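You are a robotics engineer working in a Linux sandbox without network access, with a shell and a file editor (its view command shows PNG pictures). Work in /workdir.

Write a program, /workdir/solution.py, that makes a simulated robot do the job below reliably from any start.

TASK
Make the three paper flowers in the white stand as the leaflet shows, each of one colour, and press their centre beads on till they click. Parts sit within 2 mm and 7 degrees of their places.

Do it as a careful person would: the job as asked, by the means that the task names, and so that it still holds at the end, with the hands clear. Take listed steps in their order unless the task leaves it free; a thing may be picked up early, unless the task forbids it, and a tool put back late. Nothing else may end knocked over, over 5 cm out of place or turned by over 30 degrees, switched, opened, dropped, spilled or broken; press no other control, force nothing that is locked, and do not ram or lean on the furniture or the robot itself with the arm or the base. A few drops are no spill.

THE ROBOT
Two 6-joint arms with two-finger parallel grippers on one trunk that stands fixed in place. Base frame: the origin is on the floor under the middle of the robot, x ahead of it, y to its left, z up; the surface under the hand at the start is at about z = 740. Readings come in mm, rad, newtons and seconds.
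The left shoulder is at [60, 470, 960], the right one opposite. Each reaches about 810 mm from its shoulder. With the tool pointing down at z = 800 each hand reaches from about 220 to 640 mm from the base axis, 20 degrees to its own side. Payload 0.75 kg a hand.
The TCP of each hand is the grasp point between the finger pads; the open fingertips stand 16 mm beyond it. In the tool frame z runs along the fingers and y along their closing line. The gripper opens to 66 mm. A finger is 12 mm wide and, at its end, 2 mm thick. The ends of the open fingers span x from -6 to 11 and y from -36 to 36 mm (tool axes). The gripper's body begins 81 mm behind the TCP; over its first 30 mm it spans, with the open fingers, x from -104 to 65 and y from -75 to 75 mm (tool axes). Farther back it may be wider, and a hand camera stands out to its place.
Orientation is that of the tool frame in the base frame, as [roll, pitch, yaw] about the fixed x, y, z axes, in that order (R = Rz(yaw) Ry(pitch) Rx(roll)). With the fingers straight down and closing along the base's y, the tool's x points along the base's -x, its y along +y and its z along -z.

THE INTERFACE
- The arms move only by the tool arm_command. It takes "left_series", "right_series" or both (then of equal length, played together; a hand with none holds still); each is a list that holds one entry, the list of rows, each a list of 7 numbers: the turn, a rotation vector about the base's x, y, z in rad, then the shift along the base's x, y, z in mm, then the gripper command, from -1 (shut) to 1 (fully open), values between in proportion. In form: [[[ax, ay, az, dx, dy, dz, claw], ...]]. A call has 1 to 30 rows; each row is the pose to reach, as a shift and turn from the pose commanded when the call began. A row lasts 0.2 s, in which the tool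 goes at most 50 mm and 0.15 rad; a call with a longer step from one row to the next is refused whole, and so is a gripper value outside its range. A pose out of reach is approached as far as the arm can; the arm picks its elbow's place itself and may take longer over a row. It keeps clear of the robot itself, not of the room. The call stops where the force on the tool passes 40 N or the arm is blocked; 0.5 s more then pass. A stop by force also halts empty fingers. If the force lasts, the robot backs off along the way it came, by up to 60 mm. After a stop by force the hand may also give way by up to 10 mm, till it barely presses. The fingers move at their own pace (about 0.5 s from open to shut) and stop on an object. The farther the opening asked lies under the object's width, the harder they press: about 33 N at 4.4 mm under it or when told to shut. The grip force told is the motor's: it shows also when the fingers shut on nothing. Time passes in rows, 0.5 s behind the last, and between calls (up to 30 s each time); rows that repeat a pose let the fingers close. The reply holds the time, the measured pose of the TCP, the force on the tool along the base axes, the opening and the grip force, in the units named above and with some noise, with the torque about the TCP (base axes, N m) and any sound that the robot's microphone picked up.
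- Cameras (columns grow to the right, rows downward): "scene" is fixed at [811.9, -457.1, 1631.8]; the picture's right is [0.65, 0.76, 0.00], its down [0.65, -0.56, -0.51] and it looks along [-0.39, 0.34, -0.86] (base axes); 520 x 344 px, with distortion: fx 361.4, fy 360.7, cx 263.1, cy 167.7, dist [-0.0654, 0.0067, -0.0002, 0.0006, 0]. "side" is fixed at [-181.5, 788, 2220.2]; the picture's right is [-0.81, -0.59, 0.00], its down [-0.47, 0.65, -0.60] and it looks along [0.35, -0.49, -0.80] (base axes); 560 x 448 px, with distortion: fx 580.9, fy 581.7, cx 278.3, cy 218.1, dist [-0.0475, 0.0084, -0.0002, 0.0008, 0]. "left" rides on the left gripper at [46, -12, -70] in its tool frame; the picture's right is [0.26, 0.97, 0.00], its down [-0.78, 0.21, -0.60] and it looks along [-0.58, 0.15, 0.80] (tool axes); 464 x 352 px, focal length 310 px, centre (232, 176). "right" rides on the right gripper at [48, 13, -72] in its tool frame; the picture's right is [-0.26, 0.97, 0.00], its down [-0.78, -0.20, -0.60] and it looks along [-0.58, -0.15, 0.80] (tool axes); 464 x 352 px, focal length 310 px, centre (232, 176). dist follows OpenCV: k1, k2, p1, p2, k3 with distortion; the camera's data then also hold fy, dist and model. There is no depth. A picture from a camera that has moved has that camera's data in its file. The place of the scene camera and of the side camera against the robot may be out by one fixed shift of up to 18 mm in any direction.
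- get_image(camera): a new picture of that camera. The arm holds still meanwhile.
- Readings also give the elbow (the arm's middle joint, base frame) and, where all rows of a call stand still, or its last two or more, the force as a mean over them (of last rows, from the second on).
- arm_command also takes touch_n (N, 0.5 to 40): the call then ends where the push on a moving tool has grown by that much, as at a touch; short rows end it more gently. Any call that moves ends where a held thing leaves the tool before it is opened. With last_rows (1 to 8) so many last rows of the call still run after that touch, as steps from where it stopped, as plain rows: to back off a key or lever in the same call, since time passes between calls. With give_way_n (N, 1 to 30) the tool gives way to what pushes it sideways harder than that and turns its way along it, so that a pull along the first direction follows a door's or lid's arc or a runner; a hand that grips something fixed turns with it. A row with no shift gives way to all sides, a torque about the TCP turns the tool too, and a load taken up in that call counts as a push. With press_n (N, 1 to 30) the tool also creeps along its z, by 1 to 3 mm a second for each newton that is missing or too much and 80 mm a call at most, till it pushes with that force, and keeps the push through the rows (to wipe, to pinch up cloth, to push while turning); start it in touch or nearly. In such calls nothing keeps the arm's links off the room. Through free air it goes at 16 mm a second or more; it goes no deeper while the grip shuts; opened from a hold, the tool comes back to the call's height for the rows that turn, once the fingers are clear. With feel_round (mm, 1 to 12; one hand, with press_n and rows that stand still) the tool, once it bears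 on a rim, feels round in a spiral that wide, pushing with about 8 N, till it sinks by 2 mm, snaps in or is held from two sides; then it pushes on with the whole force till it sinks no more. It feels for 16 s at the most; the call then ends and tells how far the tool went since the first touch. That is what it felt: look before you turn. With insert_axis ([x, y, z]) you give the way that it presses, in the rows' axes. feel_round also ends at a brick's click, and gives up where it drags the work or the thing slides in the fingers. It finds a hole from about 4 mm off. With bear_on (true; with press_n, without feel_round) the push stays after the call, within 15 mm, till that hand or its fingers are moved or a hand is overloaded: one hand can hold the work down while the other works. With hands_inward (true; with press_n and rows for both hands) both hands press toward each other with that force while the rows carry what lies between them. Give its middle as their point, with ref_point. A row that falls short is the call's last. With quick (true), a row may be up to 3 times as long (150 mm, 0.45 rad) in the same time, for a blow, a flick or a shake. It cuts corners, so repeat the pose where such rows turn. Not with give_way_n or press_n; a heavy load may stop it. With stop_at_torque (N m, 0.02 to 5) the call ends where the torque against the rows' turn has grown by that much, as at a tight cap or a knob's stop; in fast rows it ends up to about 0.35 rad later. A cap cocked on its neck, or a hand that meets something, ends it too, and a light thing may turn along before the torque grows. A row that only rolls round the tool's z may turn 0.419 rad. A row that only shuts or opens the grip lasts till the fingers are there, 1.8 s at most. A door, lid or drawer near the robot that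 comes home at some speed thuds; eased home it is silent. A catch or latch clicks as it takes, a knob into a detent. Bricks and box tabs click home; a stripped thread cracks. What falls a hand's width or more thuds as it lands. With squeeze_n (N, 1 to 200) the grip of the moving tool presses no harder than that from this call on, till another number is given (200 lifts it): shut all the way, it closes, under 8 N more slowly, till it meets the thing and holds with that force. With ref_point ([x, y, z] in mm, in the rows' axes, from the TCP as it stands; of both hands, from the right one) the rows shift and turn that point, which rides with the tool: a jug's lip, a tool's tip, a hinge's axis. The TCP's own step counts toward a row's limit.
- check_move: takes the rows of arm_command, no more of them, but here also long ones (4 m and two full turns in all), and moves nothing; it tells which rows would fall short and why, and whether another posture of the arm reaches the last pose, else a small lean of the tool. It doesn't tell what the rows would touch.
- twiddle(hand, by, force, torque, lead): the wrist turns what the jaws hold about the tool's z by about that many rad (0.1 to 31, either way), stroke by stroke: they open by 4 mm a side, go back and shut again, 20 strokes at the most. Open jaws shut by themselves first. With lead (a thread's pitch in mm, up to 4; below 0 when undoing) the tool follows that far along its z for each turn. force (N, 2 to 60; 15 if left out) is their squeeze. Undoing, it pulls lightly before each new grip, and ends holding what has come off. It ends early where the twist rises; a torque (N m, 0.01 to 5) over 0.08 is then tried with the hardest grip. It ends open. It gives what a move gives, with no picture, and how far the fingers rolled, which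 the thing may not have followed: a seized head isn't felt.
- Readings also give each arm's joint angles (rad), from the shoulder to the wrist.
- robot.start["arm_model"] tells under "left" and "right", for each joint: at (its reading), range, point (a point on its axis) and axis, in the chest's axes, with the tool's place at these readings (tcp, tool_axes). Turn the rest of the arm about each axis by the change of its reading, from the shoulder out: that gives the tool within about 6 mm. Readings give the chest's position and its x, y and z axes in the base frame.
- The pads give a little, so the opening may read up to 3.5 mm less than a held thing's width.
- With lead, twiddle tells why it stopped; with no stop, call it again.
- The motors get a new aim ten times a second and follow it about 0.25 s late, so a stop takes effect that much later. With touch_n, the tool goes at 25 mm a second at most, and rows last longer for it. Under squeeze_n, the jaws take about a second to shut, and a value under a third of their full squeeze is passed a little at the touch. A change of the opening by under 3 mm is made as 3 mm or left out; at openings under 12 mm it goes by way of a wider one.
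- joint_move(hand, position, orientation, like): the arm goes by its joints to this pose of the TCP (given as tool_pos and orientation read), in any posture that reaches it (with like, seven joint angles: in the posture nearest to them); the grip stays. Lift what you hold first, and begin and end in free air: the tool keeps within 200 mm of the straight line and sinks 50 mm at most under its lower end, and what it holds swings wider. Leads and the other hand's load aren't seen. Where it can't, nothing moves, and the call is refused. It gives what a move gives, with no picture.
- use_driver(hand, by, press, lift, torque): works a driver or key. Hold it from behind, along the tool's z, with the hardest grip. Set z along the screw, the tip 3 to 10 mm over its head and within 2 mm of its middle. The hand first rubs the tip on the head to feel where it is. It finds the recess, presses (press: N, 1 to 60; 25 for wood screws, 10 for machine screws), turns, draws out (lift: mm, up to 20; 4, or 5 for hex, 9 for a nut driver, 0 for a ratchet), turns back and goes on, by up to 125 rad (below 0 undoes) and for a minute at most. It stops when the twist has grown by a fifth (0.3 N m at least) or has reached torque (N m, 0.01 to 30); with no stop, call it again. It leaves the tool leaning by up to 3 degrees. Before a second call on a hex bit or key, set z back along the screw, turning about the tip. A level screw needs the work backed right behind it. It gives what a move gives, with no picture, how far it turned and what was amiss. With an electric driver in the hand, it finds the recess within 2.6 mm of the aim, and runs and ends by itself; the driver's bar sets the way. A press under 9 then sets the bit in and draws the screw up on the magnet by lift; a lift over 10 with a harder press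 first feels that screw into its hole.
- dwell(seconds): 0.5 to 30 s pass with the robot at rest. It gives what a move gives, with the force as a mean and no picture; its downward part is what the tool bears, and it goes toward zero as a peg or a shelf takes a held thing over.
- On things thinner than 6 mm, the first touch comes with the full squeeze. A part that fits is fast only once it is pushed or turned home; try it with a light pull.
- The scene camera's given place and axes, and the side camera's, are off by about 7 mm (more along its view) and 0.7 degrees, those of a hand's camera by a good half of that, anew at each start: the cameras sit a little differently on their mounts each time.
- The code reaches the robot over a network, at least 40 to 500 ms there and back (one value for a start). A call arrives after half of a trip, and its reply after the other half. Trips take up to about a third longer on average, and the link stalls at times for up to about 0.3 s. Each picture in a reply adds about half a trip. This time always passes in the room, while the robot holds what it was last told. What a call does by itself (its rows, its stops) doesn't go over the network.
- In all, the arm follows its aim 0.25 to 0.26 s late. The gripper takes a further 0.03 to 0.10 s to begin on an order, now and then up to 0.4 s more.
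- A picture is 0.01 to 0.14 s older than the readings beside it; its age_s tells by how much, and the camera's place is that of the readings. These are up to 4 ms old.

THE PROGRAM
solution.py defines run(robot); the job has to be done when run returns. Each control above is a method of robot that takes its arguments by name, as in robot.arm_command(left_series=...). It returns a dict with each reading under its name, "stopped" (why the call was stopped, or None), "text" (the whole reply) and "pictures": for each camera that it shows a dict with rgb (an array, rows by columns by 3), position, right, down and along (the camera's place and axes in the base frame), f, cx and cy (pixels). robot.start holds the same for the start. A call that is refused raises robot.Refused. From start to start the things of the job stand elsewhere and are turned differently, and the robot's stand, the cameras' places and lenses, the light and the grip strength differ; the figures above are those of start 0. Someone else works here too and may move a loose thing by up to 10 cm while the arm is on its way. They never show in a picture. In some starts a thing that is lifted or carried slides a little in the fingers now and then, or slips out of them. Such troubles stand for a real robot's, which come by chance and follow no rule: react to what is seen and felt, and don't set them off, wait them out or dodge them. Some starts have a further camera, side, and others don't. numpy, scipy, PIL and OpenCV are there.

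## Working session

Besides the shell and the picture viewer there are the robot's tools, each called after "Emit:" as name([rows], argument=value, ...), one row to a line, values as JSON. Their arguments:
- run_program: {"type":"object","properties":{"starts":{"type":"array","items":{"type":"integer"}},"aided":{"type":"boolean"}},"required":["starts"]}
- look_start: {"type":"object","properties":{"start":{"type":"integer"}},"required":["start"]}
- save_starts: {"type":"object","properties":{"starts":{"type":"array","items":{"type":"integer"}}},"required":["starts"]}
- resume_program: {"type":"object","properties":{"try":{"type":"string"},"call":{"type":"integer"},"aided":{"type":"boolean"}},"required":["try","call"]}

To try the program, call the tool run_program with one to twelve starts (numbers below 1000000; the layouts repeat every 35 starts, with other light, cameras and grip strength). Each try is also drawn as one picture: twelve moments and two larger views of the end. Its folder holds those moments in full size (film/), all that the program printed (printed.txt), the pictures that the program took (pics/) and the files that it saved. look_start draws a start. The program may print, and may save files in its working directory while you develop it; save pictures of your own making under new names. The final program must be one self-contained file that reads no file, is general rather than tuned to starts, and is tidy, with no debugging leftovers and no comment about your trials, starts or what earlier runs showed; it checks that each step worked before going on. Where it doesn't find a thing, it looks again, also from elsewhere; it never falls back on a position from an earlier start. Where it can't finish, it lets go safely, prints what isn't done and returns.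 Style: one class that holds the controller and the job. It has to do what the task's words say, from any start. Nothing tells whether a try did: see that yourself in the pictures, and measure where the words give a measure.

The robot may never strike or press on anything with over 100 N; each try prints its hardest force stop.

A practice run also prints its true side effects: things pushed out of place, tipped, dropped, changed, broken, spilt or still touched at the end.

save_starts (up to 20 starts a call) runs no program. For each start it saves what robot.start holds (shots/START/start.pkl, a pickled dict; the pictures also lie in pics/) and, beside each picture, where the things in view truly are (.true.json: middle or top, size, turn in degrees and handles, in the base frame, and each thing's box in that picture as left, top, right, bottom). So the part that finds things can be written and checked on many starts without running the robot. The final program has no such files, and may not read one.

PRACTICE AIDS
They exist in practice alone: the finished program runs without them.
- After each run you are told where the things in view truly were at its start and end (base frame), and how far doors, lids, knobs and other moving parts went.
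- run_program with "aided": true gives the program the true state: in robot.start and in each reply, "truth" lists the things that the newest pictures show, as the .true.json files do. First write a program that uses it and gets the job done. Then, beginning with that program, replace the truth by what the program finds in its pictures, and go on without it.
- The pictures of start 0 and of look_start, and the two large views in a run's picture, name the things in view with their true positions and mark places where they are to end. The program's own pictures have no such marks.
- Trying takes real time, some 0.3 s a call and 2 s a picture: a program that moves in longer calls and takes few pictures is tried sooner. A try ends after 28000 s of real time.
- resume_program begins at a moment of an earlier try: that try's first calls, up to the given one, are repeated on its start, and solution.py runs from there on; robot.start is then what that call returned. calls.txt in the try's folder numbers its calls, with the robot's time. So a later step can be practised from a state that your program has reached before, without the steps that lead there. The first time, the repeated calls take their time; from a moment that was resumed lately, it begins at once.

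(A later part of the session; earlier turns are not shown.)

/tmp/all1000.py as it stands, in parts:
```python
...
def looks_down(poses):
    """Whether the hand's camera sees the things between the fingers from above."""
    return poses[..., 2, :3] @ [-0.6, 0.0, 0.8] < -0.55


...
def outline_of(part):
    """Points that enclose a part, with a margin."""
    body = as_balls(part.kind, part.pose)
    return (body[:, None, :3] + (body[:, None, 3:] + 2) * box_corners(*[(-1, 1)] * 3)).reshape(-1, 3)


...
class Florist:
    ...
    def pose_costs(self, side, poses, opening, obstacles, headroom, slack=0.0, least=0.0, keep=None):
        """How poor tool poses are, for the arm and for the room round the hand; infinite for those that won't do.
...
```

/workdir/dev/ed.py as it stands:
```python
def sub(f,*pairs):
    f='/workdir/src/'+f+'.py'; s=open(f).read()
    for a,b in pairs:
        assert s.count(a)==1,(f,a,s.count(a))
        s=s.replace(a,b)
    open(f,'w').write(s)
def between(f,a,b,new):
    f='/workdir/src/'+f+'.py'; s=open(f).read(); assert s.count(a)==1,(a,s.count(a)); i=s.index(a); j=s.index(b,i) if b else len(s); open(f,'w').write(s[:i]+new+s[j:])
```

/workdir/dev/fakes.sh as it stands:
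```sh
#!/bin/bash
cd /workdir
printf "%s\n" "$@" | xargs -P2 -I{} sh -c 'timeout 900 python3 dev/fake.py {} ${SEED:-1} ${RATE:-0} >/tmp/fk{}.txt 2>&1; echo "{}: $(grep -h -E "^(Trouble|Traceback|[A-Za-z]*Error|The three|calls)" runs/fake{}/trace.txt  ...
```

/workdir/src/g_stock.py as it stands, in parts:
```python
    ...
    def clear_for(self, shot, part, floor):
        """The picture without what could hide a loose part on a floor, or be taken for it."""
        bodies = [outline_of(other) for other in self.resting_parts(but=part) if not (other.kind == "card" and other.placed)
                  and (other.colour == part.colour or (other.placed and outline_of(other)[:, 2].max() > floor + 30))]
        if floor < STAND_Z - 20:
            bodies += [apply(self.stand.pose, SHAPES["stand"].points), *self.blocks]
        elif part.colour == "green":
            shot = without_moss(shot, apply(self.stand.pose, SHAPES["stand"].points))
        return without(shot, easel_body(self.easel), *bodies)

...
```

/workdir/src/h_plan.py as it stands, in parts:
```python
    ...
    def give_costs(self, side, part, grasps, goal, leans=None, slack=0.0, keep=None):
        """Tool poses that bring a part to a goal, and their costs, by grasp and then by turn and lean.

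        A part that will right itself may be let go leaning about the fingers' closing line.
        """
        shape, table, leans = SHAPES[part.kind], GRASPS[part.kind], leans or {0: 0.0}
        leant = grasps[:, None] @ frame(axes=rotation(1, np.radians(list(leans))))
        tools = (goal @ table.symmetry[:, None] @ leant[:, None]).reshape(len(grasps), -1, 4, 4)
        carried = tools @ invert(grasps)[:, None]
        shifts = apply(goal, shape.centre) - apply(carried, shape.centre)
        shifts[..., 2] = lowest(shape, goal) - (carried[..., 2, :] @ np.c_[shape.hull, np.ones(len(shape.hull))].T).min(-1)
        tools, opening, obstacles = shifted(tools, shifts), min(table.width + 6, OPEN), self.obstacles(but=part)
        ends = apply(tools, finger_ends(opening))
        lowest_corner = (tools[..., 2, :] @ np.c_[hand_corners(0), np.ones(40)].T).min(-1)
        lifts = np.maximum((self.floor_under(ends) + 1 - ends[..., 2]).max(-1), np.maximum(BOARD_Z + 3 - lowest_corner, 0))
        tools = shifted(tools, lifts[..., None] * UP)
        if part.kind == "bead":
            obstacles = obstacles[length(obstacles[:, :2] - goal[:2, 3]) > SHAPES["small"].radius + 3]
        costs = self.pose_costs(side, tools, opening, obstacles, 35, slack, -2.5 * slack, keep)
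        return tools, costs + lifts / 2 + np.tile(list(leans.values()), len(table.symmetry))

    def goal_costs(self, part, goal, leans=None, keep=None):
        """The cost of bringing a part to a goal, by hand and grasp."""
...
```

```bash
cd /workdir && for k in 2 0 9; do echo "--- $k"; grep -n -B6 -A32 -m1 "left the tool)" runs/fake$k/trace.txt | cut -c1-170 | cut -d- -f2-; done; echo; grep -B12 -A22 "the bead isn't in its place" runs/fake3/trace.txt | cut -c1-170
```

```text
--- 2
stem found 0.0 0.0 28.8 18.1 8.9
load stem (array([ 0.7, -0.9,  1.1]), array([-0.9, -0.6,  0. ])) 6
== call 26 t 38 stem pink
travel right 930 4.3 573
   FAKE fell stem [315.1, 78.5, 743.5] tilt 88.0 az -24 yaw -24.3 side
  [27] the held thing left the tool
40:Trouble: the right arm stopped (the held thing left the tool).
A stem has left the hand.
== call 30 t 47 stem pink
   pic 8 call 33 right views_of
   pic 9 call 36 right views_of
   pic 10 call 39 right views_of
loose green [340.  64.] 745.0 stem 0.118 [399.0, 40.8, 746.7] tilt 87.8 az 156 yaw -24.4
patches [(0.38, [340.0, 64.0, 755.0]), (0.38, [386.0, 44.0, 755.0])]
   pic 11 call 41 right views_of
   pic 12 call 44 right views_of
loose green [394.  42.] 745.0 None 9.0 None
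loose green [354.  60.] 745.0 stem 0.012 [315.0, 78.5, 743.3] tilt 87.8 az -24 yaw -23.5
== call 44 t 80 stem pink
plan stem right cost 0.5 take 0.3 grasp 0 direct
travel right 980 0.2 896
   FAKE moved bead brown [ -7.93 -38.45   0.  ]
   pic 13 call 47 right pick
pin score 1.0
shut stem right 6 miss [0.1 0.2 0.5] [472.3, -439.6, 832.4] tilt 55.0 az 90 yaw 90.0
   pic 14 call 52 right pick
stem found 0.0 0.0 25.7 18.5 9.1
load stem (array([0.1, 1. , 1. ]), array([ 1.1, -0. , -0. ])) 6
== call 52 t 97 stem pink
travel right 930 2.0 396
   pic 15 call 54 right peek
stem found 0.0 0.0 28.3 18.9 9.2
load stem (array([-0.1,  0.1, -0.1]), array([ 0.,  0., -0.])) 6
card hole score 1.48
hole score 0.75
sight [ 0.  -0.3  0. ]
watcher [401.0, 49.6, 902.9] tilt 76.0 az -120 yaw -120.0 -0.1 [-129. -161.   -0.]
   pic 16 call 57 right plant
stem found 0.0 0.0 28.8 18.2 9.1
--- 0
   pic 2 call 10 right peek
load card moved [0. 0. 0.] turn [-0.  0.  0.] miss 0.000 shown 0.66 53
hole score 1.5
sight [ 1.4 -1.   0. ]
   FAKE fell card [584.6, 1.7, 740.0] tilt 0.0 az 0 yaw -86.8 
  [11] the held thing left the tool
16:Trouble: the right arm stopped (the held thing left the tool).
A card has left the hand.
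== call 14 t 22 card None
   pic 3 call 17 right views_of
   pic 4 call 20 right views_of
   pic 5 call 23 right views_of
patches [(0.75, [560.0, 80.0, 755.0]), (0.64, [560.0, -2.0, 755.0])]
   pic 6 call 25 right views_of
   pic 7 call 29 right views_of
   pic 8 call 32 left views_of
== call 32 t 66 card None
plan card left cost 16.3 take 15.1 grasp 113 direct
   pic 9 call 34 left pick
check card [584.5, 1.7, 740.0] tilt 0.0 az 40 yaw 93.6 -> [587.3, 9.4, 754.5] tilt 37.2 az 41 yaw 99.4 0.287
Trouble: the card isn't where it was.
== call 35 t 71 card None
   pic 10 call 37 left views_of
   pic 11 call 40 left views_of
travel left 930 14.2 622
   pic 12 call 44 left views_of
== call 44 t 95 card None
plan card left cost 16.3 take 15.1 grasp 113 direct
   pic 13 call 46 left pick
check card [584.4, 1.7, 740.0] tilt 0.0 az 46 yaw 93.6 -> [587.0, 9.9, 752.8] tilt 36.0 az 43 yaw 99.4 0.291
Trouble: the card isn't where it was.
== call 47 t 100 card None
   pic 14 call 49 left views_of
   pic 15 call 52 left views_of
travel left 930 14.4 622
   pic 16 call 56 left views_of
== call 56 t 123 card None
plan card left cost 16.3 take 15.1 grasp 113 direct
   pic 17 call 58 left pick
--- 9
stem found 15.9 3.8 27.1 17.9 9.6
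load stem (array([-0.1,  0.9,  1.3]), array([ 0.9,  0.3, -0. ])) 6
== call 80 t 130 stem yellow
travel right 980 5.8 374
   FAKE fell stem [384.7, 74.2, 743.5] tilt 88.0 az -14 yaw -13.8 side
  [81] the held thing left the tool
128:Trouble: the right arm stopped (the held thing left the tool).
A stem has left the hand.
== call 83 t 135 stem yellow
   pic 24 call 86 right views_of
   pic 25 call 89 right views_of
   pic 26 call 92 right views_of
loose green [468.  52.] 745.0 stem 0.241 [402.3, 69.4, 745.3] tilt 89.4 az -13 yaw -7.9
patches [(0.4, [468.0, 52.0, 755.0]), (0.38, [414.0, 64.0, 755.0])]
travel right 980 18.7 298
   pic 27 call 94 right views_of
travel right 980 13.2 673
   pic 28 call 98 right views_of
loose green [470.  52.] 745.0 stem 0.382 [411.4, 69.2, 736.4] tilt 87.5 az -14 yaw -14.1
loose green [412.  66.] 745.0 stem 0.198 [471.4, 51.3, 755.1] tilt 89.7 az 167 yaw 8.9
travel right 1030 1.3 770
   pic 29 call 102 right views_of
loose green [468.  52.] 745.0 stem 0.32 [409.3, 67.8, 746.4] tilt 87.6 az -13 yaw 172.8
== call 102 t 184 stem yellow
plan stem left cost 10.7 take 2.4 grasp 7 direct
travel right 930 0.3 594
   pic 30 call 106 left pick
check stem [409.3, 67.8, 743.5] tilt 88.0 az -13 yaw -13.1 -> [396.8, 70.5, 743.5] tilt 88.0 az -13 yaw -13.1 0.356
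Trouble: the stem isn't where it was.
== call 107 t 199 stem yellow
   pic 31 call 109 left views_of
   pic 32 call 111 left views_of
loose green [468.  54.] 745.0 stem 0.351 [507.1, 43.7, 734.1] tilt 80.5 az 166 yaw 160.2
loose green [442.  60.] 745.0 stem 0.015 [384.6, 74.2, 743.2] tilt 87.7 az -14 yaw -14.3
== call 111 t 204 stem yellow
plan stem left cost 8.4 take 1.3 grasp 16 relay
travel left 880 1.3 492
   pic 33 call 114 left pick
check stem [384.6, 74.2, 743.5] tilt 88.0 az -14 yaw -13.8 -> [384.7, 74.2, 743.5] tilt 88.0 az -14 yaw -13.8 0.002

travel right 930 2.0 190
   pic 155 call 623 right views_of
bead yellow [ 0.1 -0.   0. ] miss 1.00 False
   pic 156 call 625 right views_of
   pic 157 call 627 right views_of
   pic 158 call 629 right views_of
   pic 159 call 631 right views_of
rim [ 4.7 32.9] 7.9
rim [ 4.4 32.9] 9.0
rim [ 4.1 30. ] 3.2
rim [ 9.  25.9] 11.9
stand [486.1, 4.8, 787.0] tilt 0.0 az 0 yaw 164.4 True
Trouble: the bead isn't in its place.
== call 631 t 1014 small yellow
   pic 160 call 633 right views_of
pin score 1.0
lean yellow [-0.6  0.3  0. ]
petals small yellow spin 0.2 plain 0.72 True
== call 633 t 1016 bead yellow
   pic 161 call 635 right views_of
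   pic 162 call 637 right views_of
travel right 980 14.1 595
   pic 163 call 640 right views_of
loose brown [454. -10.] 877.0 bead 0.831 [457.1, -4.7, 863.5] tilt 17.1 az -114 yaw -152.1
patches [(0.17, [454.0, -10.0, 887.0])]
   pic 164 call 642 right views_of
travel right 980 11.0 635
   pic 165 call 645 right views_of
loose brown [458.  -8.] 877.0 None 9.0 None
patches [(0.1, [458.0, -8.0, 887.0])]
travel right 980 5.6 754
   pic 166 call 648 right views_of
loose brown [480. -28.] 877.0 None 9.0 None
patches []
loose brown [474. -32.] 877.0 bead 0.891 [480.7, -27.0, 874.7] tilt 43.7 az -141 yaw -161.3
```

```bash
cd /workdir && cat src/f_move.py
```

```text
    # ------------------------------------------------------------ moving

    def take_readings(self, reply):
        self.reply = reply
        for side, arm in self.arms.items():
            arm.joints, arm.opening = read_joints(reply, side), reply[side + "_grip_width"]

    def send(self, side, aims, **options):
        """Plays commanded poses, one a row."""
        arm = self.arms[side]
        arm.parked, aims = False, in_rows(arm.aim, aims)
        for first in range(0, len(aims), 21):
            batch = aims[first:first + 21]
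            rows = [[*map(float, turn_between(arm.aim, aim)), *map(float, aim[:3, 3] - arm.aim[:3, 3]), arm.grip]
                    for aim in batch]
            self.take_readings(self.robot.arm_command(**{side + "_series": [rows]}, **options))
            arm.aim = batch[-1]
            if arm.held and "snap" in self.reply["text"]:
                arm.held.part.clicked = True
            if self.reply["stopped"] or "out of reach" in self.reply["text"]:
                self.guess_aim(side)
                raise RuntimeError(f"the {side} arm stopped ({self.reply['stopped'] or 'out of reach'})")

    def guess_aim(self, side):
        """Reckons from the readings what the arm has been told, where that is no longer known."""
        arm = self.arms[side]
        arm.aim, arm.synced = forward(side, arm.joints - self.band(side, arm.joints).mean(0)), False

    def jump(self, side, aim):
        """Goes through free air to a commanded pose, which makes the arm's aim known exactly."""
        self.take_readings(self.robot.joint_move(
            hand=side, position=aim[:3, 3].tolist(), like=joint_readings(side, inverse(side, aim)),
            orientation=Rotation.from_matrix(aim[:3, :3]).as_euler("xyz").tolist()))
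        self.arms[side].aim, self.arms[side].synced = aim, True

    def set_opening(self, side, opening):
        """Sets the opening that the next rows ask for."""
        self.arms[side].grip = float(np.clip(2 * opening / OPEN - 1, -1, 1))

    def band(self, side, joints):
        """The least and the most by which each joint at rest leads its command."""
        arm, (sag, friction) = self.arms[side], joint_loads(side, joints)
        return sag + arm.bias + np.outer([-1, 1], friction * arm.roughness)

    def follow(self, side, path):
        """Moves along a finely sampled path of joint readings, with the commands leading by the friction."""
        arm = self.arms[side]
        bands = np.linspace(self.band(side, path[0]), self.band(side, path[-1]), len(path) - 1)
        lead, commands = path[0] - inverse(side, arm.aim), []
        for before, joints, band in zip(path, path[1:], bands):
            lead = np.clip(lead - 4 * (joints - before), *band)
            commands.append(joints - lead)
        aims, rows = forward(side, np.array(commands)), [arm.aim]
        for k, aim in enumerate(aims[1:]):
            left = length(aims[-1, :3, 3] - aim[:3, 3])
            if (length(aim[:3, 3] - rows[-1][:3, 3]) > min(46, 10 + 0.8 * left)
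                    or length(turn_between(rows[-1], aim)) > 0.145):
                rows.append(aims[k])
        self.send(side, rows[1:] + [aims[-1]] * 2)

    def path_through(self, side, poses):
        """Joint readings from the present ones through true poses, finely sampled."""
        knots = [self.arms[side].joints, *(self.joints_for(side, pose) for pose in poses)]
        pieces = [np.linspace(a, b, int(np.abs((b - a) * [1, 1, 1, .5, .5, .4]).sum() / 0.006) + 2)[1:]
                  for a, b in zip(knots, knots[1:])]
        return np.concatenate([knots[:1], *pieces])

    def travel(self, side, pose, alone=True):
        """Takes the tool to a pose by the lowest way that has room, arriving from above."""
        arm, other = self.arms[side], OTHER[side]
        if alone and not self.arms[other].parked:
            self.park(other)
        if not arm.synced:
            self.jump(side, arm.aim)
        start, best = self.tool_pose(side), None
        obstacles = np.r_[self.obstacles(), arm_balls(other, self.arms[other].joints)]
        opening = max(arm.opening, (arm.grip + 1) * OPEN / 2)
        enough = min(22, self.room(side, np.array([start, pose]), opening, obstacles).min() - 2)
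        for height in (0, 830, 880, 930, 980, 1030):
            rise = np.arange(start[2, 3] + 25, height + 25, 25) - start[2, 3]
            fall = np.arange(pose[2, 3] + 12, max(height + 25, pose[2, 3] + 13), 25)[::-1] - pose[2, 3]
            knots = [shifted(start, up * UP) for up in rise] + [shifted(pose, up * UP) for up in fall]
            path = self.path_through(side, [within_reach(side, knot) for knot in knots] + [pose])
            poses = self.tool_pose(side, path[::5])
            away = np.minimum(*(length((poses - end)[:, :3].reshape(-1, 12) * np.tile([80, 80, 80, 1], 3))
                                for end in (start, pose)))
            spare = (self.room(side, poses, opening, obstacles) - np.minimum(enough + 0.15 * away, 25)).min()
            if best is None or spare > best[0]:
                best = spare, path
            if spare >= 0:
                break
        print('travel', side, height, round(float(best[0]), 1), len(best[1])) if height or best[0] < 0 else None  # DEBUG
        self.follow(side, best[1])
        lead = arm.joints - inverse(side, arm.aim)
        if np.abs(lead - np.clip(lead, *self.band(side, arm.joints)))[:3].max() > 0.016:
            print('implausible lead', side, (1000 * lead).round(), (1000 * self.band(side, arm.joints)).round())  # DEBUG
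            self.guess_aim(side)
            self.jump(side, arm.aim)

    def park(self, side):
        """Takes a hand out of the other's way."""
        arm = self.arms[side]
        rest = frame([290, 450 * MIRROR[side], 1080], leaning(np.pi, 0))
        if self.overview:
            self.travel(side, rest @ frame(axes=rotation(2, np.clip(arm.joints[5], -2.4, 2.4))), alone=False)
        else:
            self.jump(side, rest)
        arm.parked = True

    def best_aim(self, side, joints, aim, goal, point, seconds, force):
        """The next command that most surely brings a point of the tool to its place in the goal pose.

        Small turns only unsettle the wrist, so the command keeps its orientation if that is nearly right.
        """
        wanted = self.joints_for(side, goal)
        band, step = self.band(side, wanted) - give_under(side, wanted, point, force), wanted - joints
        fresh = forward(side, wanted - band.mean(0) + np.clip(step / 0.004, -1, 1) * (band[1] - band[0]) / 2)
        if length(turn_between(aim, fresh)) < (0.02 if length(step) > 0.04 else 0.05):
            fresh = frame(fresh[:3, 3], aim[:3, :3])
        weights = np.array([1, 1, 0.3])
        levers = weights @ jacobian(side, wanted)[:3] ** 2
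        draws = np.random.default_rng(0).normal(size=(600, 3))
        draws[0] = 0
        for spread in (3.0, 1.0, 0.3):
            tries = shifted(fresh, draws * spread * [1, 1, 1.5])
            rests, variances = after_friction(joints, inverse(side, tries), band, seconds)
            misses = apply(self.tool_pose(side, rests), point) - apply(goal, point)
            best = np.argmin(misses ** 2 @ weights + variances @ levers)
            fresh = tries[best]
        return fresh, rests[best]

    def glide(self, side, goal, point=FINGERTIPS, pace=8.0, rest=1, force=None):
        """Moves straight to a near pose, so many mm a row, and rests there for some rows.

        In free air it learns from the outcome. In touch it is given the force that the point is to exert.
        """
        arm = self.arms[side]
        start, before = self.tool_pose(side), arm.joints
        swing = turn_between(start, goal)
        way = apply(goal, point) - apply(start, point)
        count = int(max(length(way) / pace, length(swing) / 0.08)) + 1
        joints, aims = before, [arm.aim]
        arm.bias *= 0.9 if force is None else 1.0
        for k in range(1, count + 1):
            axes = turn(swing * k / count) @ start[:3, :3]
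            pose = frame(apply(start, point) + way * k / count - axes @ point, axes)
            aim, joints = self.best_aim(side, joints, aims[-1], pose, point, 1.0 + 0.2 * rest if k == count else 0.2,
                                        np.zeros(3) if force is None else force)
            aims.append(aim)
        self.send(side, aims[1:] + aims[-1:] * rest)
        if force is not None:
            return
        surprise, step = np.clip(arm.joints - joints, -0.008, 0.008), arm.joints - before
        arm.bias += 0.26 * surprise
        dragged = -np.sign(step) * (np.abs(step) > 0.003) * surprise / joint_loads(side, joints)[1]
        arm.roughness = np.clip(arm.roughness + 0.04 * dragged, 0.7, 1.4)

    def steer(self, side, goal, point=FINGERTIPS, within=(1.0, 1.0), tries=4, pace=8.0):
        """Glides, and corrects, till the tool's point is within so many mm of its place, sideways and in height.

        Returns the miss that is left.
        """
        for k in range(tries + 1):
            miss = apply(self.tool_pose(side), point) - apply(goal, point)
            if k == tries or (length(miss[:2]) < within[0] and abs(miss[2]) < within[1]):
                return miss
            self.glide(side, goal, point, pace, rest=14 if length(miss) < 2 else 1)

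    def rise(self, side, height, pace=7.0):
        self.glide(side, within_reach(side, shifted(self.tool_pose(side), height * UP), 602), pace=pace)

    def resting_parts(self, but=None):
        """The parts, save one, that have a known place and aren't in a hand."""
        skipped = [but, *(arm.held.part for arm in self.arms.values() if arm.held)]
        return [part for part in self.parts if part.pose is not None and not any(part is other for other in skipped)]

    def obstacles(self, but=None):
        """All that is known to stand on the table, as balls: x, y, z, radius."""
        things = [thing for thing in [self.stand, *self.resting_parts(but)] if thing.pose is not None]
        return np.concatenate([self.fixtures, *(as_balls(thing.kind, thing.pose) for thing in things)])

    def room(self, side, poses, opening, obstacles, load=True):
        """For each pose, the least gap from the hand and its load to the obstacles, the boards and the robot's body."""
        held = self.arms[side].held if load else None
        corners = apply(poses, hand_corners(opening))
        gaps = [(corners[..., 2] - (BOARD_Z if load else np.minimum(self.floor_under(corners, 40), BOARD_Z))).min(-1)]
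        gaps.append(body_gap(side, forward(side, self.joints_for(side, poses)), opening))
        if load:
            gaps.append(apply(poses, FINGERTIPS)[:, 2] - BOARD_Z - 4)
        wrists = apply(poses, [0, 0, -90])
        pairs = np.nonzero(cdist(wrists, obstacles[:, :3]) < 200 + obstacles[:, 3])
        local = np.einsum("nij,ni->nj", poses[pairs[0], :3, :3], obstacles[pairs[1], :3] - poses[pairs[0], :3, 3])
        near = hand_gap(local, opening)
        if held:
            shape = SHAPES[held.part.kind]
            inside = apply(invert(held.pose), local)
            beyond = np.maximum(np.abs(inside - shape.centre) - np.ptp(shape.points, axis=0) / 2, 0)
            near = np.minimum(near, length(beyond))
            gaps.append(apply(poses @ held.pose, shape.balls[:, :3])[..., 2].min(-1) - BOARD_Z - 4)
        gaps = np.min(gaps, 0)
        np.minimum.at(gaps, pairs[0], near - obstacles[pairs[1], 3])
        return gaps

    def look(self, side):
        """A picture from the hand's camera, with the camera's true place."""
        arm, picture = self.arms[side], self.robot.get_image(camera=side)["pictures"][side]
        shot = Record(side=side, image=(picture["rgb"] / arm.white).astype(np.float32), joints=arm.joints,
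                      opening=arm.opening, focal=picture["f"], centre=np.array([picture["cx"], picture["cy"]]) - 0.5,
                      tool=self.tool_pose(side), masks={})
        shot.pose = shot.tool @ arm.model.mount
        shot.clear = self.past_fingers(shot)
        arm.shot = shot
        return shot

    def look_round(self, side, offset):
        """Takes one hand's pictures of the whole table, from its usual places shifted by an offset."""
        shots = []
        self.set_opening(side, OPEN)
        for *place, azimuth, tilt in OVERVIEW[side]:
            azimuth = np.radians(azimuth) + heading(place - SHOULDER[side])
            self.travel(side, within_reach(side, frame(place + offset, leaning(azimuth, np.radians(tilt)))))
            shots.append(self.look(side))
        return shots

    def new_offset(self):
        """A shift that makes each round of pictures differ from those before it."""
        self.rounds += 1
        return apply(frame(axes=rotation(2, 2.4 * self.rounds)), [22.0, 0.0, 0.0]) * (self.rounds > 1)
```

```bash
cd /workdir && for k in 2 9; do echo "--- $k"; grep -B22 -A22 -m1 "no view past" runs/fake$k/trace.txt | grep -v "   pic" | cut -c1-170 ; done; grep "FAKE\|left the" runs/fake3/trace.txt | tail -5;  grep -B25 "the bead isn't in its place" runs/fake3/trace.txt | head -16| cut -c1-170
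```

```text
--- 2
load stem (array([ 0.4, -0.7,  0. ]), array([-0.4, -0.2,  0. ])) 6
  lowered -9 [-0.1  0.1 -0.2]
  lowered -14.0 [ 0.2 -0.3  0.3]
stem found 0.0 0.0 26.7 19.0 9.7
load stem (array([-0., -0.,  0.]), array([ 0.,  0., -0.])) 6
   FAKE on stem [-1.8, 0.6, 21.3] tilt 1.0 az -37 yaw -149.8
== call 93 t 157 stem purple
pin score 1.0
lean purple [-0.7  0.2  0. ]
== call 94 t 157 stem yellow
plan stem left cost 7.8 take 0.1 grasp 16 relay
travel right 1030 -1.8 474
travel left 930 6.8 225
check stem [315.0, 78.5, 743.5] tilt 88.0 az -24 yaw -24.3 -> [315.2, 78.5, 743.5] tilt 88.0 az -24 yaw -24.3 0.001
shut stem left 6 miss [-0.3 -0.2 -0.2] [388.8, 45.3, 759.3] tilt 2.0 az -24 yaw 155.7
load stem None 6
== call 102 t 171 stem yellow
put down [382.0, -75.1, 766.0] tilt 0.0 az 0 yaw 171.0 [387.2, -63.5, 848.4] tilt 89.6 az -114 yaw 66.0 7.6
Trouble: there is no view past the stem.
== call 104 t 174 stem yellow
put down [382.0, -75.1, 766.0] tilt 0.0 az 0 yaw 171.0 [387.2, -63.5, 848.4] tilt 89.6 az -114 yaw 66.0 7.6
Trouble: there is no view past the stem.
== call 106 t 178 stem yellow
put down [382.0, -75.1, 766.0] tilt 0.0 az 0 yaw 171.0 [387.2, -63.5, 848.4] tilt 89.6 az -114 yaw 66.0 7.6
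Trouble: there is no view past the stem.
== call 108 t 181 stem yellow
put down [382.0, -75.1, 766.0] tilt 0.0 az 0 yaw 171.0 [387.2, -63.5, 848.4] tilt 89.6 az -114 yaw 66.0 7.6
Trouble: there is no view past the stem.
== call 110 t 185 stem yellow
put down [382.0, -75.1, 766.0] tilt 0.0 az 0 yaw 171.0 [387.2, -63.5, 848.4] tilt 89.6 az -114 yaw 66.0 7.6
Trouble: there is no view past the stem.
== call 111 t 186 stem yellow
put down [382.0, -75.1, 766.0] tilt 0.0 az 0 yaw 171.0 [387.2, -63.5, 848.4] tilt 89.6 az -114 yaw 66.0 7.6
Trouble: there is no view past the stem.
== call 112 t 187 stem yellow
put down [382.0, -75.1, 766.0] tilt 0.0 az 0 yaw 171.0 [387.2, -63.5, 848.4] tilt 89.6 az -114 yaw 66.0 7.6
Trouble: there is no view past the stem.
== call 113 t 188 stem yellow
put down [382.0, -75.1, 766.0] tilt 0.0 az 0 yaw 171.0 [387.2, -63.5, 848.4] tilt 89.6 az -114 yaw 66.0 7.6
Trouble: there is no view past the stem.
== call 114 t 189 stem yellow
--- 9
loose green [468.  52.] 745.0 stem 0.32 [409.3, 67.8, 746.4] tilt 87.6 az -13 yaw 172.8
== call 102 t 184 stem yellow
plan stem left cost 10.7 take 2.4 grasp 7 direct
travel right 930 0.3 594
check stem [409.3, 67.8, 743.5] tilt 88.0 az -13 yaw -13.1 -> [396.8, 70.5, 743.5] tilt 88.0 az -13 yaw -13.1 0.356
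Trouble: the stem isn't where it was.
== call 107 t 199 stem yellow
loose green [468.  54.] 745.0 stem 0.351 [507.1, 43.7, 734.1] tilt 80.5 az 166 yaw 160.2
loose green [442.  60.] 745.0 stem 0.015 [384.6, 74.2, 743.2] tilt 87.7 az -14 yaw -14.3
== call 111 t 204 stem yellow
plan stem left cost 8.4 take 1.3 grasp 16 relay
travel left 880 1.3 492
check stem [384.6, 74.2, 743.5] tilt 88.0 az -14 yaw -13.8 -> [384.7, 74.2, 743.5] tilt 88.0 az -14 yaw -13.8 0.002
shut stem left 6 miss [-0.6 -0.7  0.1] [463.1, 54.9, 759.3] tilt 2.0 az -14 yaw 166.2
load stem None 6
== call 119 t 218 stem yellow
put down [431.9, -23.0, 766.0] tilt 0.0 az 0 yaw 175.8 [436.1, -10.8, 848.3] tilt 89.7 az -109 yaw 70.8 7.2
Trouble: there is no view past the stem.
== call 121 t 222 stem yellow
put down [431.9, -23.0, 766.0] tilt 0.0 az 0 yaw 175.8 [436.1, -10.8, 848.3] tilt 89.7 az -109 yaw 70.8 7.2
Trouble: there is no view past the stem.
== call 123 t 225 stem yellow
put down [431.9, -23.0, 766.0] tilt 0.0 az 0 yaw 175.8 [436.1, -10.8, 848.3] tilt 89.7 az -109 yaw 70.8 7.2
Trouble: there is no view past the stem.
== call 125 t 228 stem yellow
put down [431.9, -23.0, 766.0] tilt 0.0 az 0 yaw 175.8 [436.1, -10.8, 848.3] tilt 89.7 az -109 yaw 70.8 7.2
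Trouble: there is no view past the stem.
== call 127 t 232 stem yellow
put down [431.9, -23.0, 766.0] tilt 0.0 az 0 yaw 175.8 [436.1, -10.8, 848.3] tilt 89.7 az -109 yaw 70.8 7.2
Trouble: there is no view past the stem.
== call 128 t 233 stem yellow
put down [431.9, -23.0, 766.0] tilt 0.0 az 0 yaw 175.8 [436.1, -10.8, 848.3] tilt 89.7 az -109 yaw 70.8 7.2
Trouble: there is no view past the stem.
== call 129 t 234 stem yellow
put down [431.9, -23.0, 766.0] tilt 0.0 az 0 yaw 175.8 [436.1, -10.8, 848.3] tilt 89.7 az -109 yaw 70.8 7.2
Trouble: there is no view past the stem.
== call 130 t 235 stem yellow
put down [431.9, -23.0, 766.0] tilt 0.0 az 0 yaw 175.8 [436.1, -10.8, 848.3] tilt 89.7 az -109 yaw 70.8 7.2
Trouble: there is no view past the stem.
== call 131 t 237 stem yellow
   FAKE fell bead [341.5, -44.3, 747.5] tilt 90.0 az -180 yaw -179.5 side
   FAKE fell bead [428.0, 508.1, 740.0] tilt 0.0 az 0 yaw -179.7 
   FAKE on bead [0.2, 0.6, 121.4] tilt 0.1 az 28 yaw 90.3
   FAKE on bead [-0.3, -0.1, 118.5] tilt 0.1 az -40 yaw 90.3
   FAKE fell bead [477.0, 8.0, 794.5] tilt 90.0 az -21 yaw -20.5 side
  lowered 4 [-0.1 -0.1 -0. ]
  lowered 2 [ 0.  -0.2  0.1]
  lowered 0 [ 0.2 -0.1  0.1]
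  lowered -2 [ 0.3 -0.2 -0.3]
  lowered -4.5 [ 0.3 -0.3 -0.3]
   pic 152 call 613 right went_in
load bead moved [-0. -0. -0.] turn [ 0. -0. -0.] miss 0.041 shown 0.79 14
   FAKE fell bead [477.0, 8.0, 794.5] tilt 90.0 az -21 yaw -20.5 side
== call 618 t 999 bead yellow
   pic 153 call 619 right close_views
bead yellow [-1.9  0.7 -0. ] miss 1.00 False
   pic 154 call 621 right views_of
bead yellow [-0.4 -0.1 -0. ] miss 1.00 False
travel right 930 2.0 190
   pic 155 call 623 right views_of
bead yellow [ 0.1 -0.   0. ] miss 1.00 False
```

```bash
cd /workdir && sed -n '/^def looks_down/,/^$/p' src/*.py; awk '/== call .* bead yellow/{f=1} f' runs/fake3/trace.txt | grep -v "   pic\|lowered\|travel" | head -24 | cut -c1-190; grep -c "" runs/fake3/trace.txt
```

```text
def looks_down(poses):
    """Whether the hand's camera sees the things between the fingers from above."""
    return poses[..., 2, :3] @ [-0.6, 0.0, 0.8] < -0.55

== call 585 t 927 bead yellow
loose brown [ 618. -126.] 745.0 bead 0.0 [619.6, -123.7, 741.9] tilt 13.3 az -136 yaw -0.9
== call 592 t 948 bead yellow
plan bead right cost 1.4 take 0.3 grasp 0 direct
check bead [618.0, -125.2, 740.0] tilt 0.0 az 0 yaw -0.9 -> [618.0, -125.2, 740.0] tilt 0.0 az 0 yaw -1.6 0.0
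shut bead right 14 miss [ 0.  -0.3 -0.2] [613.1, -133.1, 762.4] tilt 30.0 az 58 yaw 58.4
load bead moved [1.2 1.5 2.3] turn [ 8.9 -8.4  0. ] miss 0.005 shown 0.79 14
== call 601 t 967 bead yellow
load bead moved [ 0. -0. -0.] turn [ 0. -0. -0.] miss 0.027 shown 0.80 14
pin score 1.0
sight [0.  0.1 0. ]
load bead moved [-0. -0. -0.] turn [ 0. -0. -0.] miss 0.041 shown 0.79 14
   FAKE fell bead [477.0, 8.0, 794.5] tilt 90.0 az -21 yaw -20.5 side
== call 618 t 999 bead yellow
bead yellow [-1.9  0.7 -0. ] miss 1.00 False
bead yellow [-0.4 -0.1 -0. ] miss 1.00 False
bead yellow [ 0.1 -0.   0. ] miss 1.00 False
rim [ 4.7 32.9] 7.9
rim [ 4.4 32.9] 9.0
rim [ 4.1 30. ] 3.2
rim [ 9.  25.9] 11.9
stand [486.1, 4.8, 787.0] tilt 0.0 az 0 yaw 164.4 True
Trouble: the bead isn't in its place.
== call 631 t 1014 small yellow
935
```

```bash
cd /workdir && cat dev/z7.py | head -20; python3 dev/z7.py "fake0:6 fake0:7 fake0:9 fake0:13" 4 0.7 o; sed -n '/^def refit/,/^def [a-z_]*(/p' src/c*.py | head -24;  sed -n '/^def fit(/,/^def [a-z_]*(/p' src/c*.py
```

```text
exec(open('/workdir/dev/off.py').read())
out=[];lab=[]
for a in sys.argv[1].split():
    st,i=a.rsplit(':',1); s=shots_of(st if '_' in st else '025_start'+st)[int(i)]
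    im=bgr(s)
    if len(sys.argv)>4 and s.held: outline(im,s,SHAPES[s.held[0]],s.tool@s.held[2])
    out.append(im); lab.append(a[-9:])
mont(out,"view/a.png",int(sys.argv[2]),float(sys.argv[3]),lab)
def refit(kind, colour, pose, shots, reach=3.0):
    """Fits a part near its known pose; it keeps its height and tilt unless the pictures clearly tell otherwise."""
    shape, spin = SHAPES[kind], 1e-4 if kind in ROUND else 0.2
    free, free_miss = fit(shape, [colour], pose, shots, (reach, 3, 0.15, spin), (reach + 1, 2, 0, 0))
    start = frame([*apply(free, shape.centre)[:2], apply(pose, shape.centre)[2]], pose[:3, :3]) @ frame(-shape.centre)
    start = start @ frame(axes=rotation(2, (pose[:3, :3].T @ turn_between(pose, free))[2]))
    kept, kept_miss = fit(shape, [colour], start, shots, (2, 1e-3, 1e-4, spin), (1.5, 0, 0))
    changed = abs((apply(free, shape.centre) - apply(kept, shape.centre))[2]) > 2.5 or free[:3, 2] @ pose[:3, 2] < 0.996
    return (free, free_miss) if changed and free_miss < kept_miss - 0.01 else (kept, kept_miss)


def petal_guesses(shot, colour):
def fit(shape, colours, pose, shots, trust=(30.0, 30.0, 0.6, 1.0), stages=(3.0, 1.5, 0, 0)):
    """Moves a shape till its outline matches the pictures.

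    A stage above zero matches the colour masks blurred by so many pixels, a zero the fine edges.
    Trust is the expected error of the given pose: place and height (mm), tilt and spin (rad).
    Returns the pose and the share of the outline's area that still disagrees.
    """
    first, miss = pose, 9.0
    stiffness = np.diag(1 / np.repeat(trust, (2, 1, 2, 1)) ** 2)

    def moved(start, step):
        axes = start[:3, :3] @ turn(step[3:])
        return frame(apply(start, shape.centre) + step[:3] - axes @ shape.centre, axes)

    for stage in stages:
        sigma, views = max(stage, 1.0), []
        for shot in shots:
            box = window(shot, apply(pose, shape.points), 6 + 3 * stage)
            if min(box[2] - box[0], box[3] - box[1]) < 10:
                continue
            clear = crop(shot.clear, box)
            mask = crop(np.any([colour_mask(shot, colour) for colour in colours], 0), box)
            if stage:
                seen, weight = blur(mask, sigma) / (blur(clear, sigma) + 1e-6), clear.astype(np.float32)
            else:
                seen, weight = unmix(crop(shot.image, box), render(shot, shape, pose, box), clear)
            views.append((shot, box, seen, weight, mask))
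        if not views:
            return pose, 9.0
        pixel = sigma / scale_at(views[0][0], apply(pose, shape.centre))
        probes = np.diag([0.6 * pixel] * 3 + [2.5 * pixel / shape.size] * 3)
        for _ in range(4 if stage else 2):
            gone = np.r_[apply(pose, shape.centre) - apply(first, shape.centre),
                         first[:3, :3].T @ turn_between(first, pose)]
            normal, pull = stiffness.copy(), -stiffness @ gone
            for shot, box, seen, weight, _ in views:
                error = seen - render(shot, shape, pose, box, sigma)
                slopes = np.array([(render(shot, shape, moved(pose, probe), box, sigma)
                                    - render(shot, shape, moved(pose, -probe), box, sigma)).ravel() / (2 * probe.sum())
                                   for probe in probes])
                weighted = slopes * (4 * sigma * weight / (1 + (error / 0.4) ** 2)).ravel()
                normal += weighted @ slopes.T
                pull += weighted @ error.ravel()
            step = np.linalg.solve(normal, pull)
            step /= max(1.0, length(step[3:]) / 0.3)
            pose = moved(pose, step)
            if (np.abs(step) < 0.3 * probes.diagonal()).all():
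                break
    wrong = total = 0.0
    for shot, box, _, _, mask in views:
        model, clear = render(shot, shape, pose, box), crop(shot.clear, box)
        near = grow(model > 0.5, 4) & clear
        wrong += np.clip(np.abs(blur(mask, 1.0) - model) * 2 - 0.5, 0, 1)[near].sum()
        total += model[clear].sum()
    return pose, wrong / total if total > 20 else 9.0


def refit(kind, colour, pose, shots, reach=3.0):Traceback (most recent call last):
  File "/workdir/dev/z7.py", line 4, in <module>
    st,i=a.rsplit(':',1); s=shots_of(st if '_' in st else '025_start'+st)[int(i)]
                            ~~~~~~~~^^^^^^^^^^^^^^^^^^^^^^^^^^^^^^^^^^^^^
  File "<string>", line 21, in shots_of
FileNotFoundError: [Errno 2] No such file or directory: '/workdir/runs/025_startfake0/shots.pkl'
```

View /workdir/view/a.png

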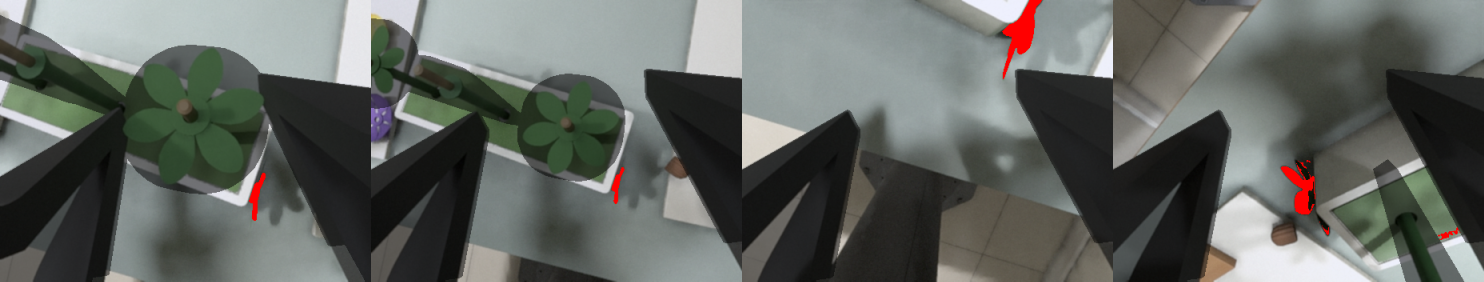

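```bash
cd /workdir && sed -i "s/st if '_' in st else '025_start'+st/st/" dev/z7.py && python3 dev/z7.py "fake0:6 fake0:7 fake0:9 fake0:13" 4 0.6 o
```

```text
(no output)
```

View /workdir/view/a.png

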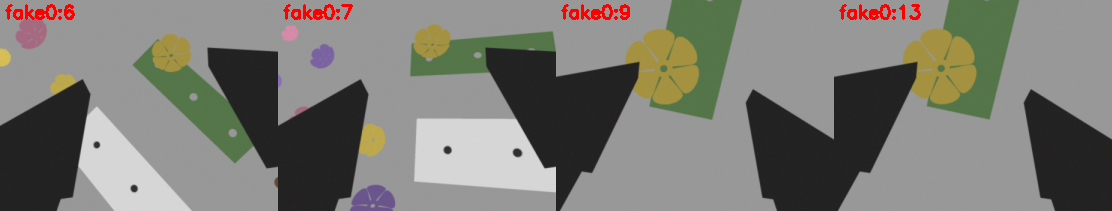

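```bash
cd /workdir && cat dev/drops.py | head -20; python3 dev/drops.py 02 03 2>&1 | tail -40 | cut -c1-200; for r in runs/02[5-9]_* runs/030_*; do echo -n "$(basename $r):$(grep -c '^== call' $r/trace.txt 2>/dev/null):$(grep -c 'left the tool' $r/trace.txt 2>/dev/null) "; done
```

```text
exec(open('/workdir/dev/off.py').read())
import re
for d in sorted(sum((glob.glob(f'/workdir/runs/{p}_start*') for p in sys.argv[1:]),[])):
    if not os.path.exists(d+'/log.pkl'): continue
    try: L=pickle.load(open(d+'/log.pkl','rb'))[1]
    except Exception as e: continue
    for i,(n,k,r) in enumerate(L):
        if isinstance(r,dict) and r.get('stopped') and 'left the tool' in r['text']:
            side='left' if 'left_series' in k else 'right'; row=int(re.search(r'row (\d+)',r['text'])[1]); rows=np.array(k[side+'_series'][0])
            j=i-1
            while L[j][0]!='arm_command' or 'squeeze_n' not in L[j][1]: j-=1
            p0=np.array(L[j][2][side+'_tool_pos'])
            print(d[-11:],'row',row,'of',len(rows),'from pick',(np.array(r[side+'_tool_pos'])-p0).round(),'open',L[j][2][side+'_grip_width'],'thud' if 'thud' in r['text'] else '')
025_start0:14:0 025_start1:17:0 025_start14:18:0 025_start26:13:0 025_start3:12:0 025_start33:30:0 025_start5:23:0 025_start8:29:0 026_start0:78:0 026_start10:38:2 026_start11:10:2 026_start12:29:0 026_start2:33:0 026_start26:28:0 026_start3:54:0 026_start4:17:0 026_start5:64:0 026_start6:28:0 026_start7:73:0 026_start9:76:2 027_start0:: 028_start13:0:0 028_start17:0:0 028_start18:0:0 028_start24:0:0 028_start25:0:0 028_start27:0:0 028_start28:0:0 028_start30:0:0 028_start31:0:0 028_start32:0:0 028_start33:0:0 028_start34:0:0 029_start0:67:0 029_start1:56:0 029_start14:71:0 029_start15:87:2 029_start16:55:2 029_start19:83:0 029_start20:35:0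 029_start21:74:0 029_start22:60:0 029_start23:79:2 029_start29:77:0 029_start8:67:4 030_start36:78:2 030_start37:72:0 030_start38:104:2 030_start39:95:0 
```

```bash
cd /workdir && python3 dev/drops.py 026 029 030 2>&1 | tail -40 | cut -c1-200; for r in runs/026_* runs/029_* runs/030_*; do echo -n "$(basename $r | cut -c2-3,10-):$(grep -c '^shut' $r/trace.txt) "; done; grep -h "^A .* left the hand" runs/0{26,29,30}_*/trace.txt | sort | uniq -c
```

```text
026_start10 row 10 of 21 from pick [-19.  56. 177.] open 53.6 thud
026_start11 row 21 of 21 from pick [ 82. 296.  64.] open 53.6 
/026_start9 row 2 of 2 from pick [  8.  -5. -35.] open 52.2 
029_start15 row 17 of 17 from pick [-221.  462.  174.] open 53.5 thud
029_start16 row 7 of 11 from pick [-119.  202.  176.] open 53.5 
029_start23 row 10 of 18 from pick [ -3. 124. 162.] open 53.4 thud
/029_start8 row 3 of 7 from pick [ 2. -0. 16.] open 52.6 
/029_start8 row 6 of 11 from pick [ 70. -88. 145.] open 55.6 
030_start36 row 5 of 5 from pick [  76. -302.  129.] open 41.2 
030_start38 row 6 of 21 from pick [  0. -16. 224.] open 41.4 thud
260:9 2610:5 2611:1 2612:8 262:3 2626:8 263:10 264:0 265:11 266:8 267:19 269:9 290:20 291:16 2914:20 2915:24 2916:16 2919:21 2920:11 2921:20 2922:18 2923:22 2929:22 298:15 3036:20 3037:22 3038:27 3039:23       1 A card has left the hand.
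      7 A collar has left the hand.
      1 A large cup has left the hand.
      4 A middle cup has left the hand.
```

```bash
cd /workdir && cat > /tmp/e8.py <<'E'
exec(open('/workdir/dev/ed.py').read())
sub('h_plan',('''        costs = self.pose_costs(side, tools, opening, obstacles, 35, slack, -2.5 * slack, keep)
''','''        costs = self.pose_costs(side, tools, opening, obstacles, 35, slack, -2.5 * slack, keep)
        if part.kind == "stem" and goal[2, 2] > 0.9:
            costs[~looks_down(tools)] = np.inf
'''))
sub('g_stock',('''                  and (other.colour == part.colour or (other.placed and outline_of(other)[:, 2].max() > floor + 30))]
''','''                  and (other.colour == part.colour or part.kind in ("card", "stem")
                       or (other.placed and outline_of(other)[:, 2].max() > floor + 30))]
'''))
E
python3 /tmp/e8.py; RATE=0.012 SEED=3 timeout 560 dev/fakes.sh 0 2 9 10
```

```text
2: the right arm stopped (the held thing left the tool). the stem isn't where it was. the left arm stopped (the held thing left the tool). 2 the stem isn't where it was. the stem isn't in its place. 2 the stem isn't where it was. 3 the fingers missed the stem. the stem isn't where it was. the fingers m 2 touches
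0: the right arm stopped (the held thing left the tool). the card isn't in its place. 3 the stand's holes don't agree. 7 the card isn't where it was. calls 241 t 540  0 touches
10: the right arm stopped (the held thing left the tool). the stem isn't where it was. 2 the fingers missed the stem. the stem isn't where it was. 3 the fingers missed the stem. the stem isn't where it was. the fingers missed the stem. the stem isn't where it was. 2 the fingers missed the stem. the midd 20 touches
9: the right arm stopped (the held thing left the tool). the stem isn't in its place. 2 no grasp is found for a green stem. the stem isn't where it was. 4 a green stem isn't seen. 3 the stem isn't where it was. a green stem isn't seen. the stem isn't where it was. the left arm stopped (the held thing l 0 touches
```

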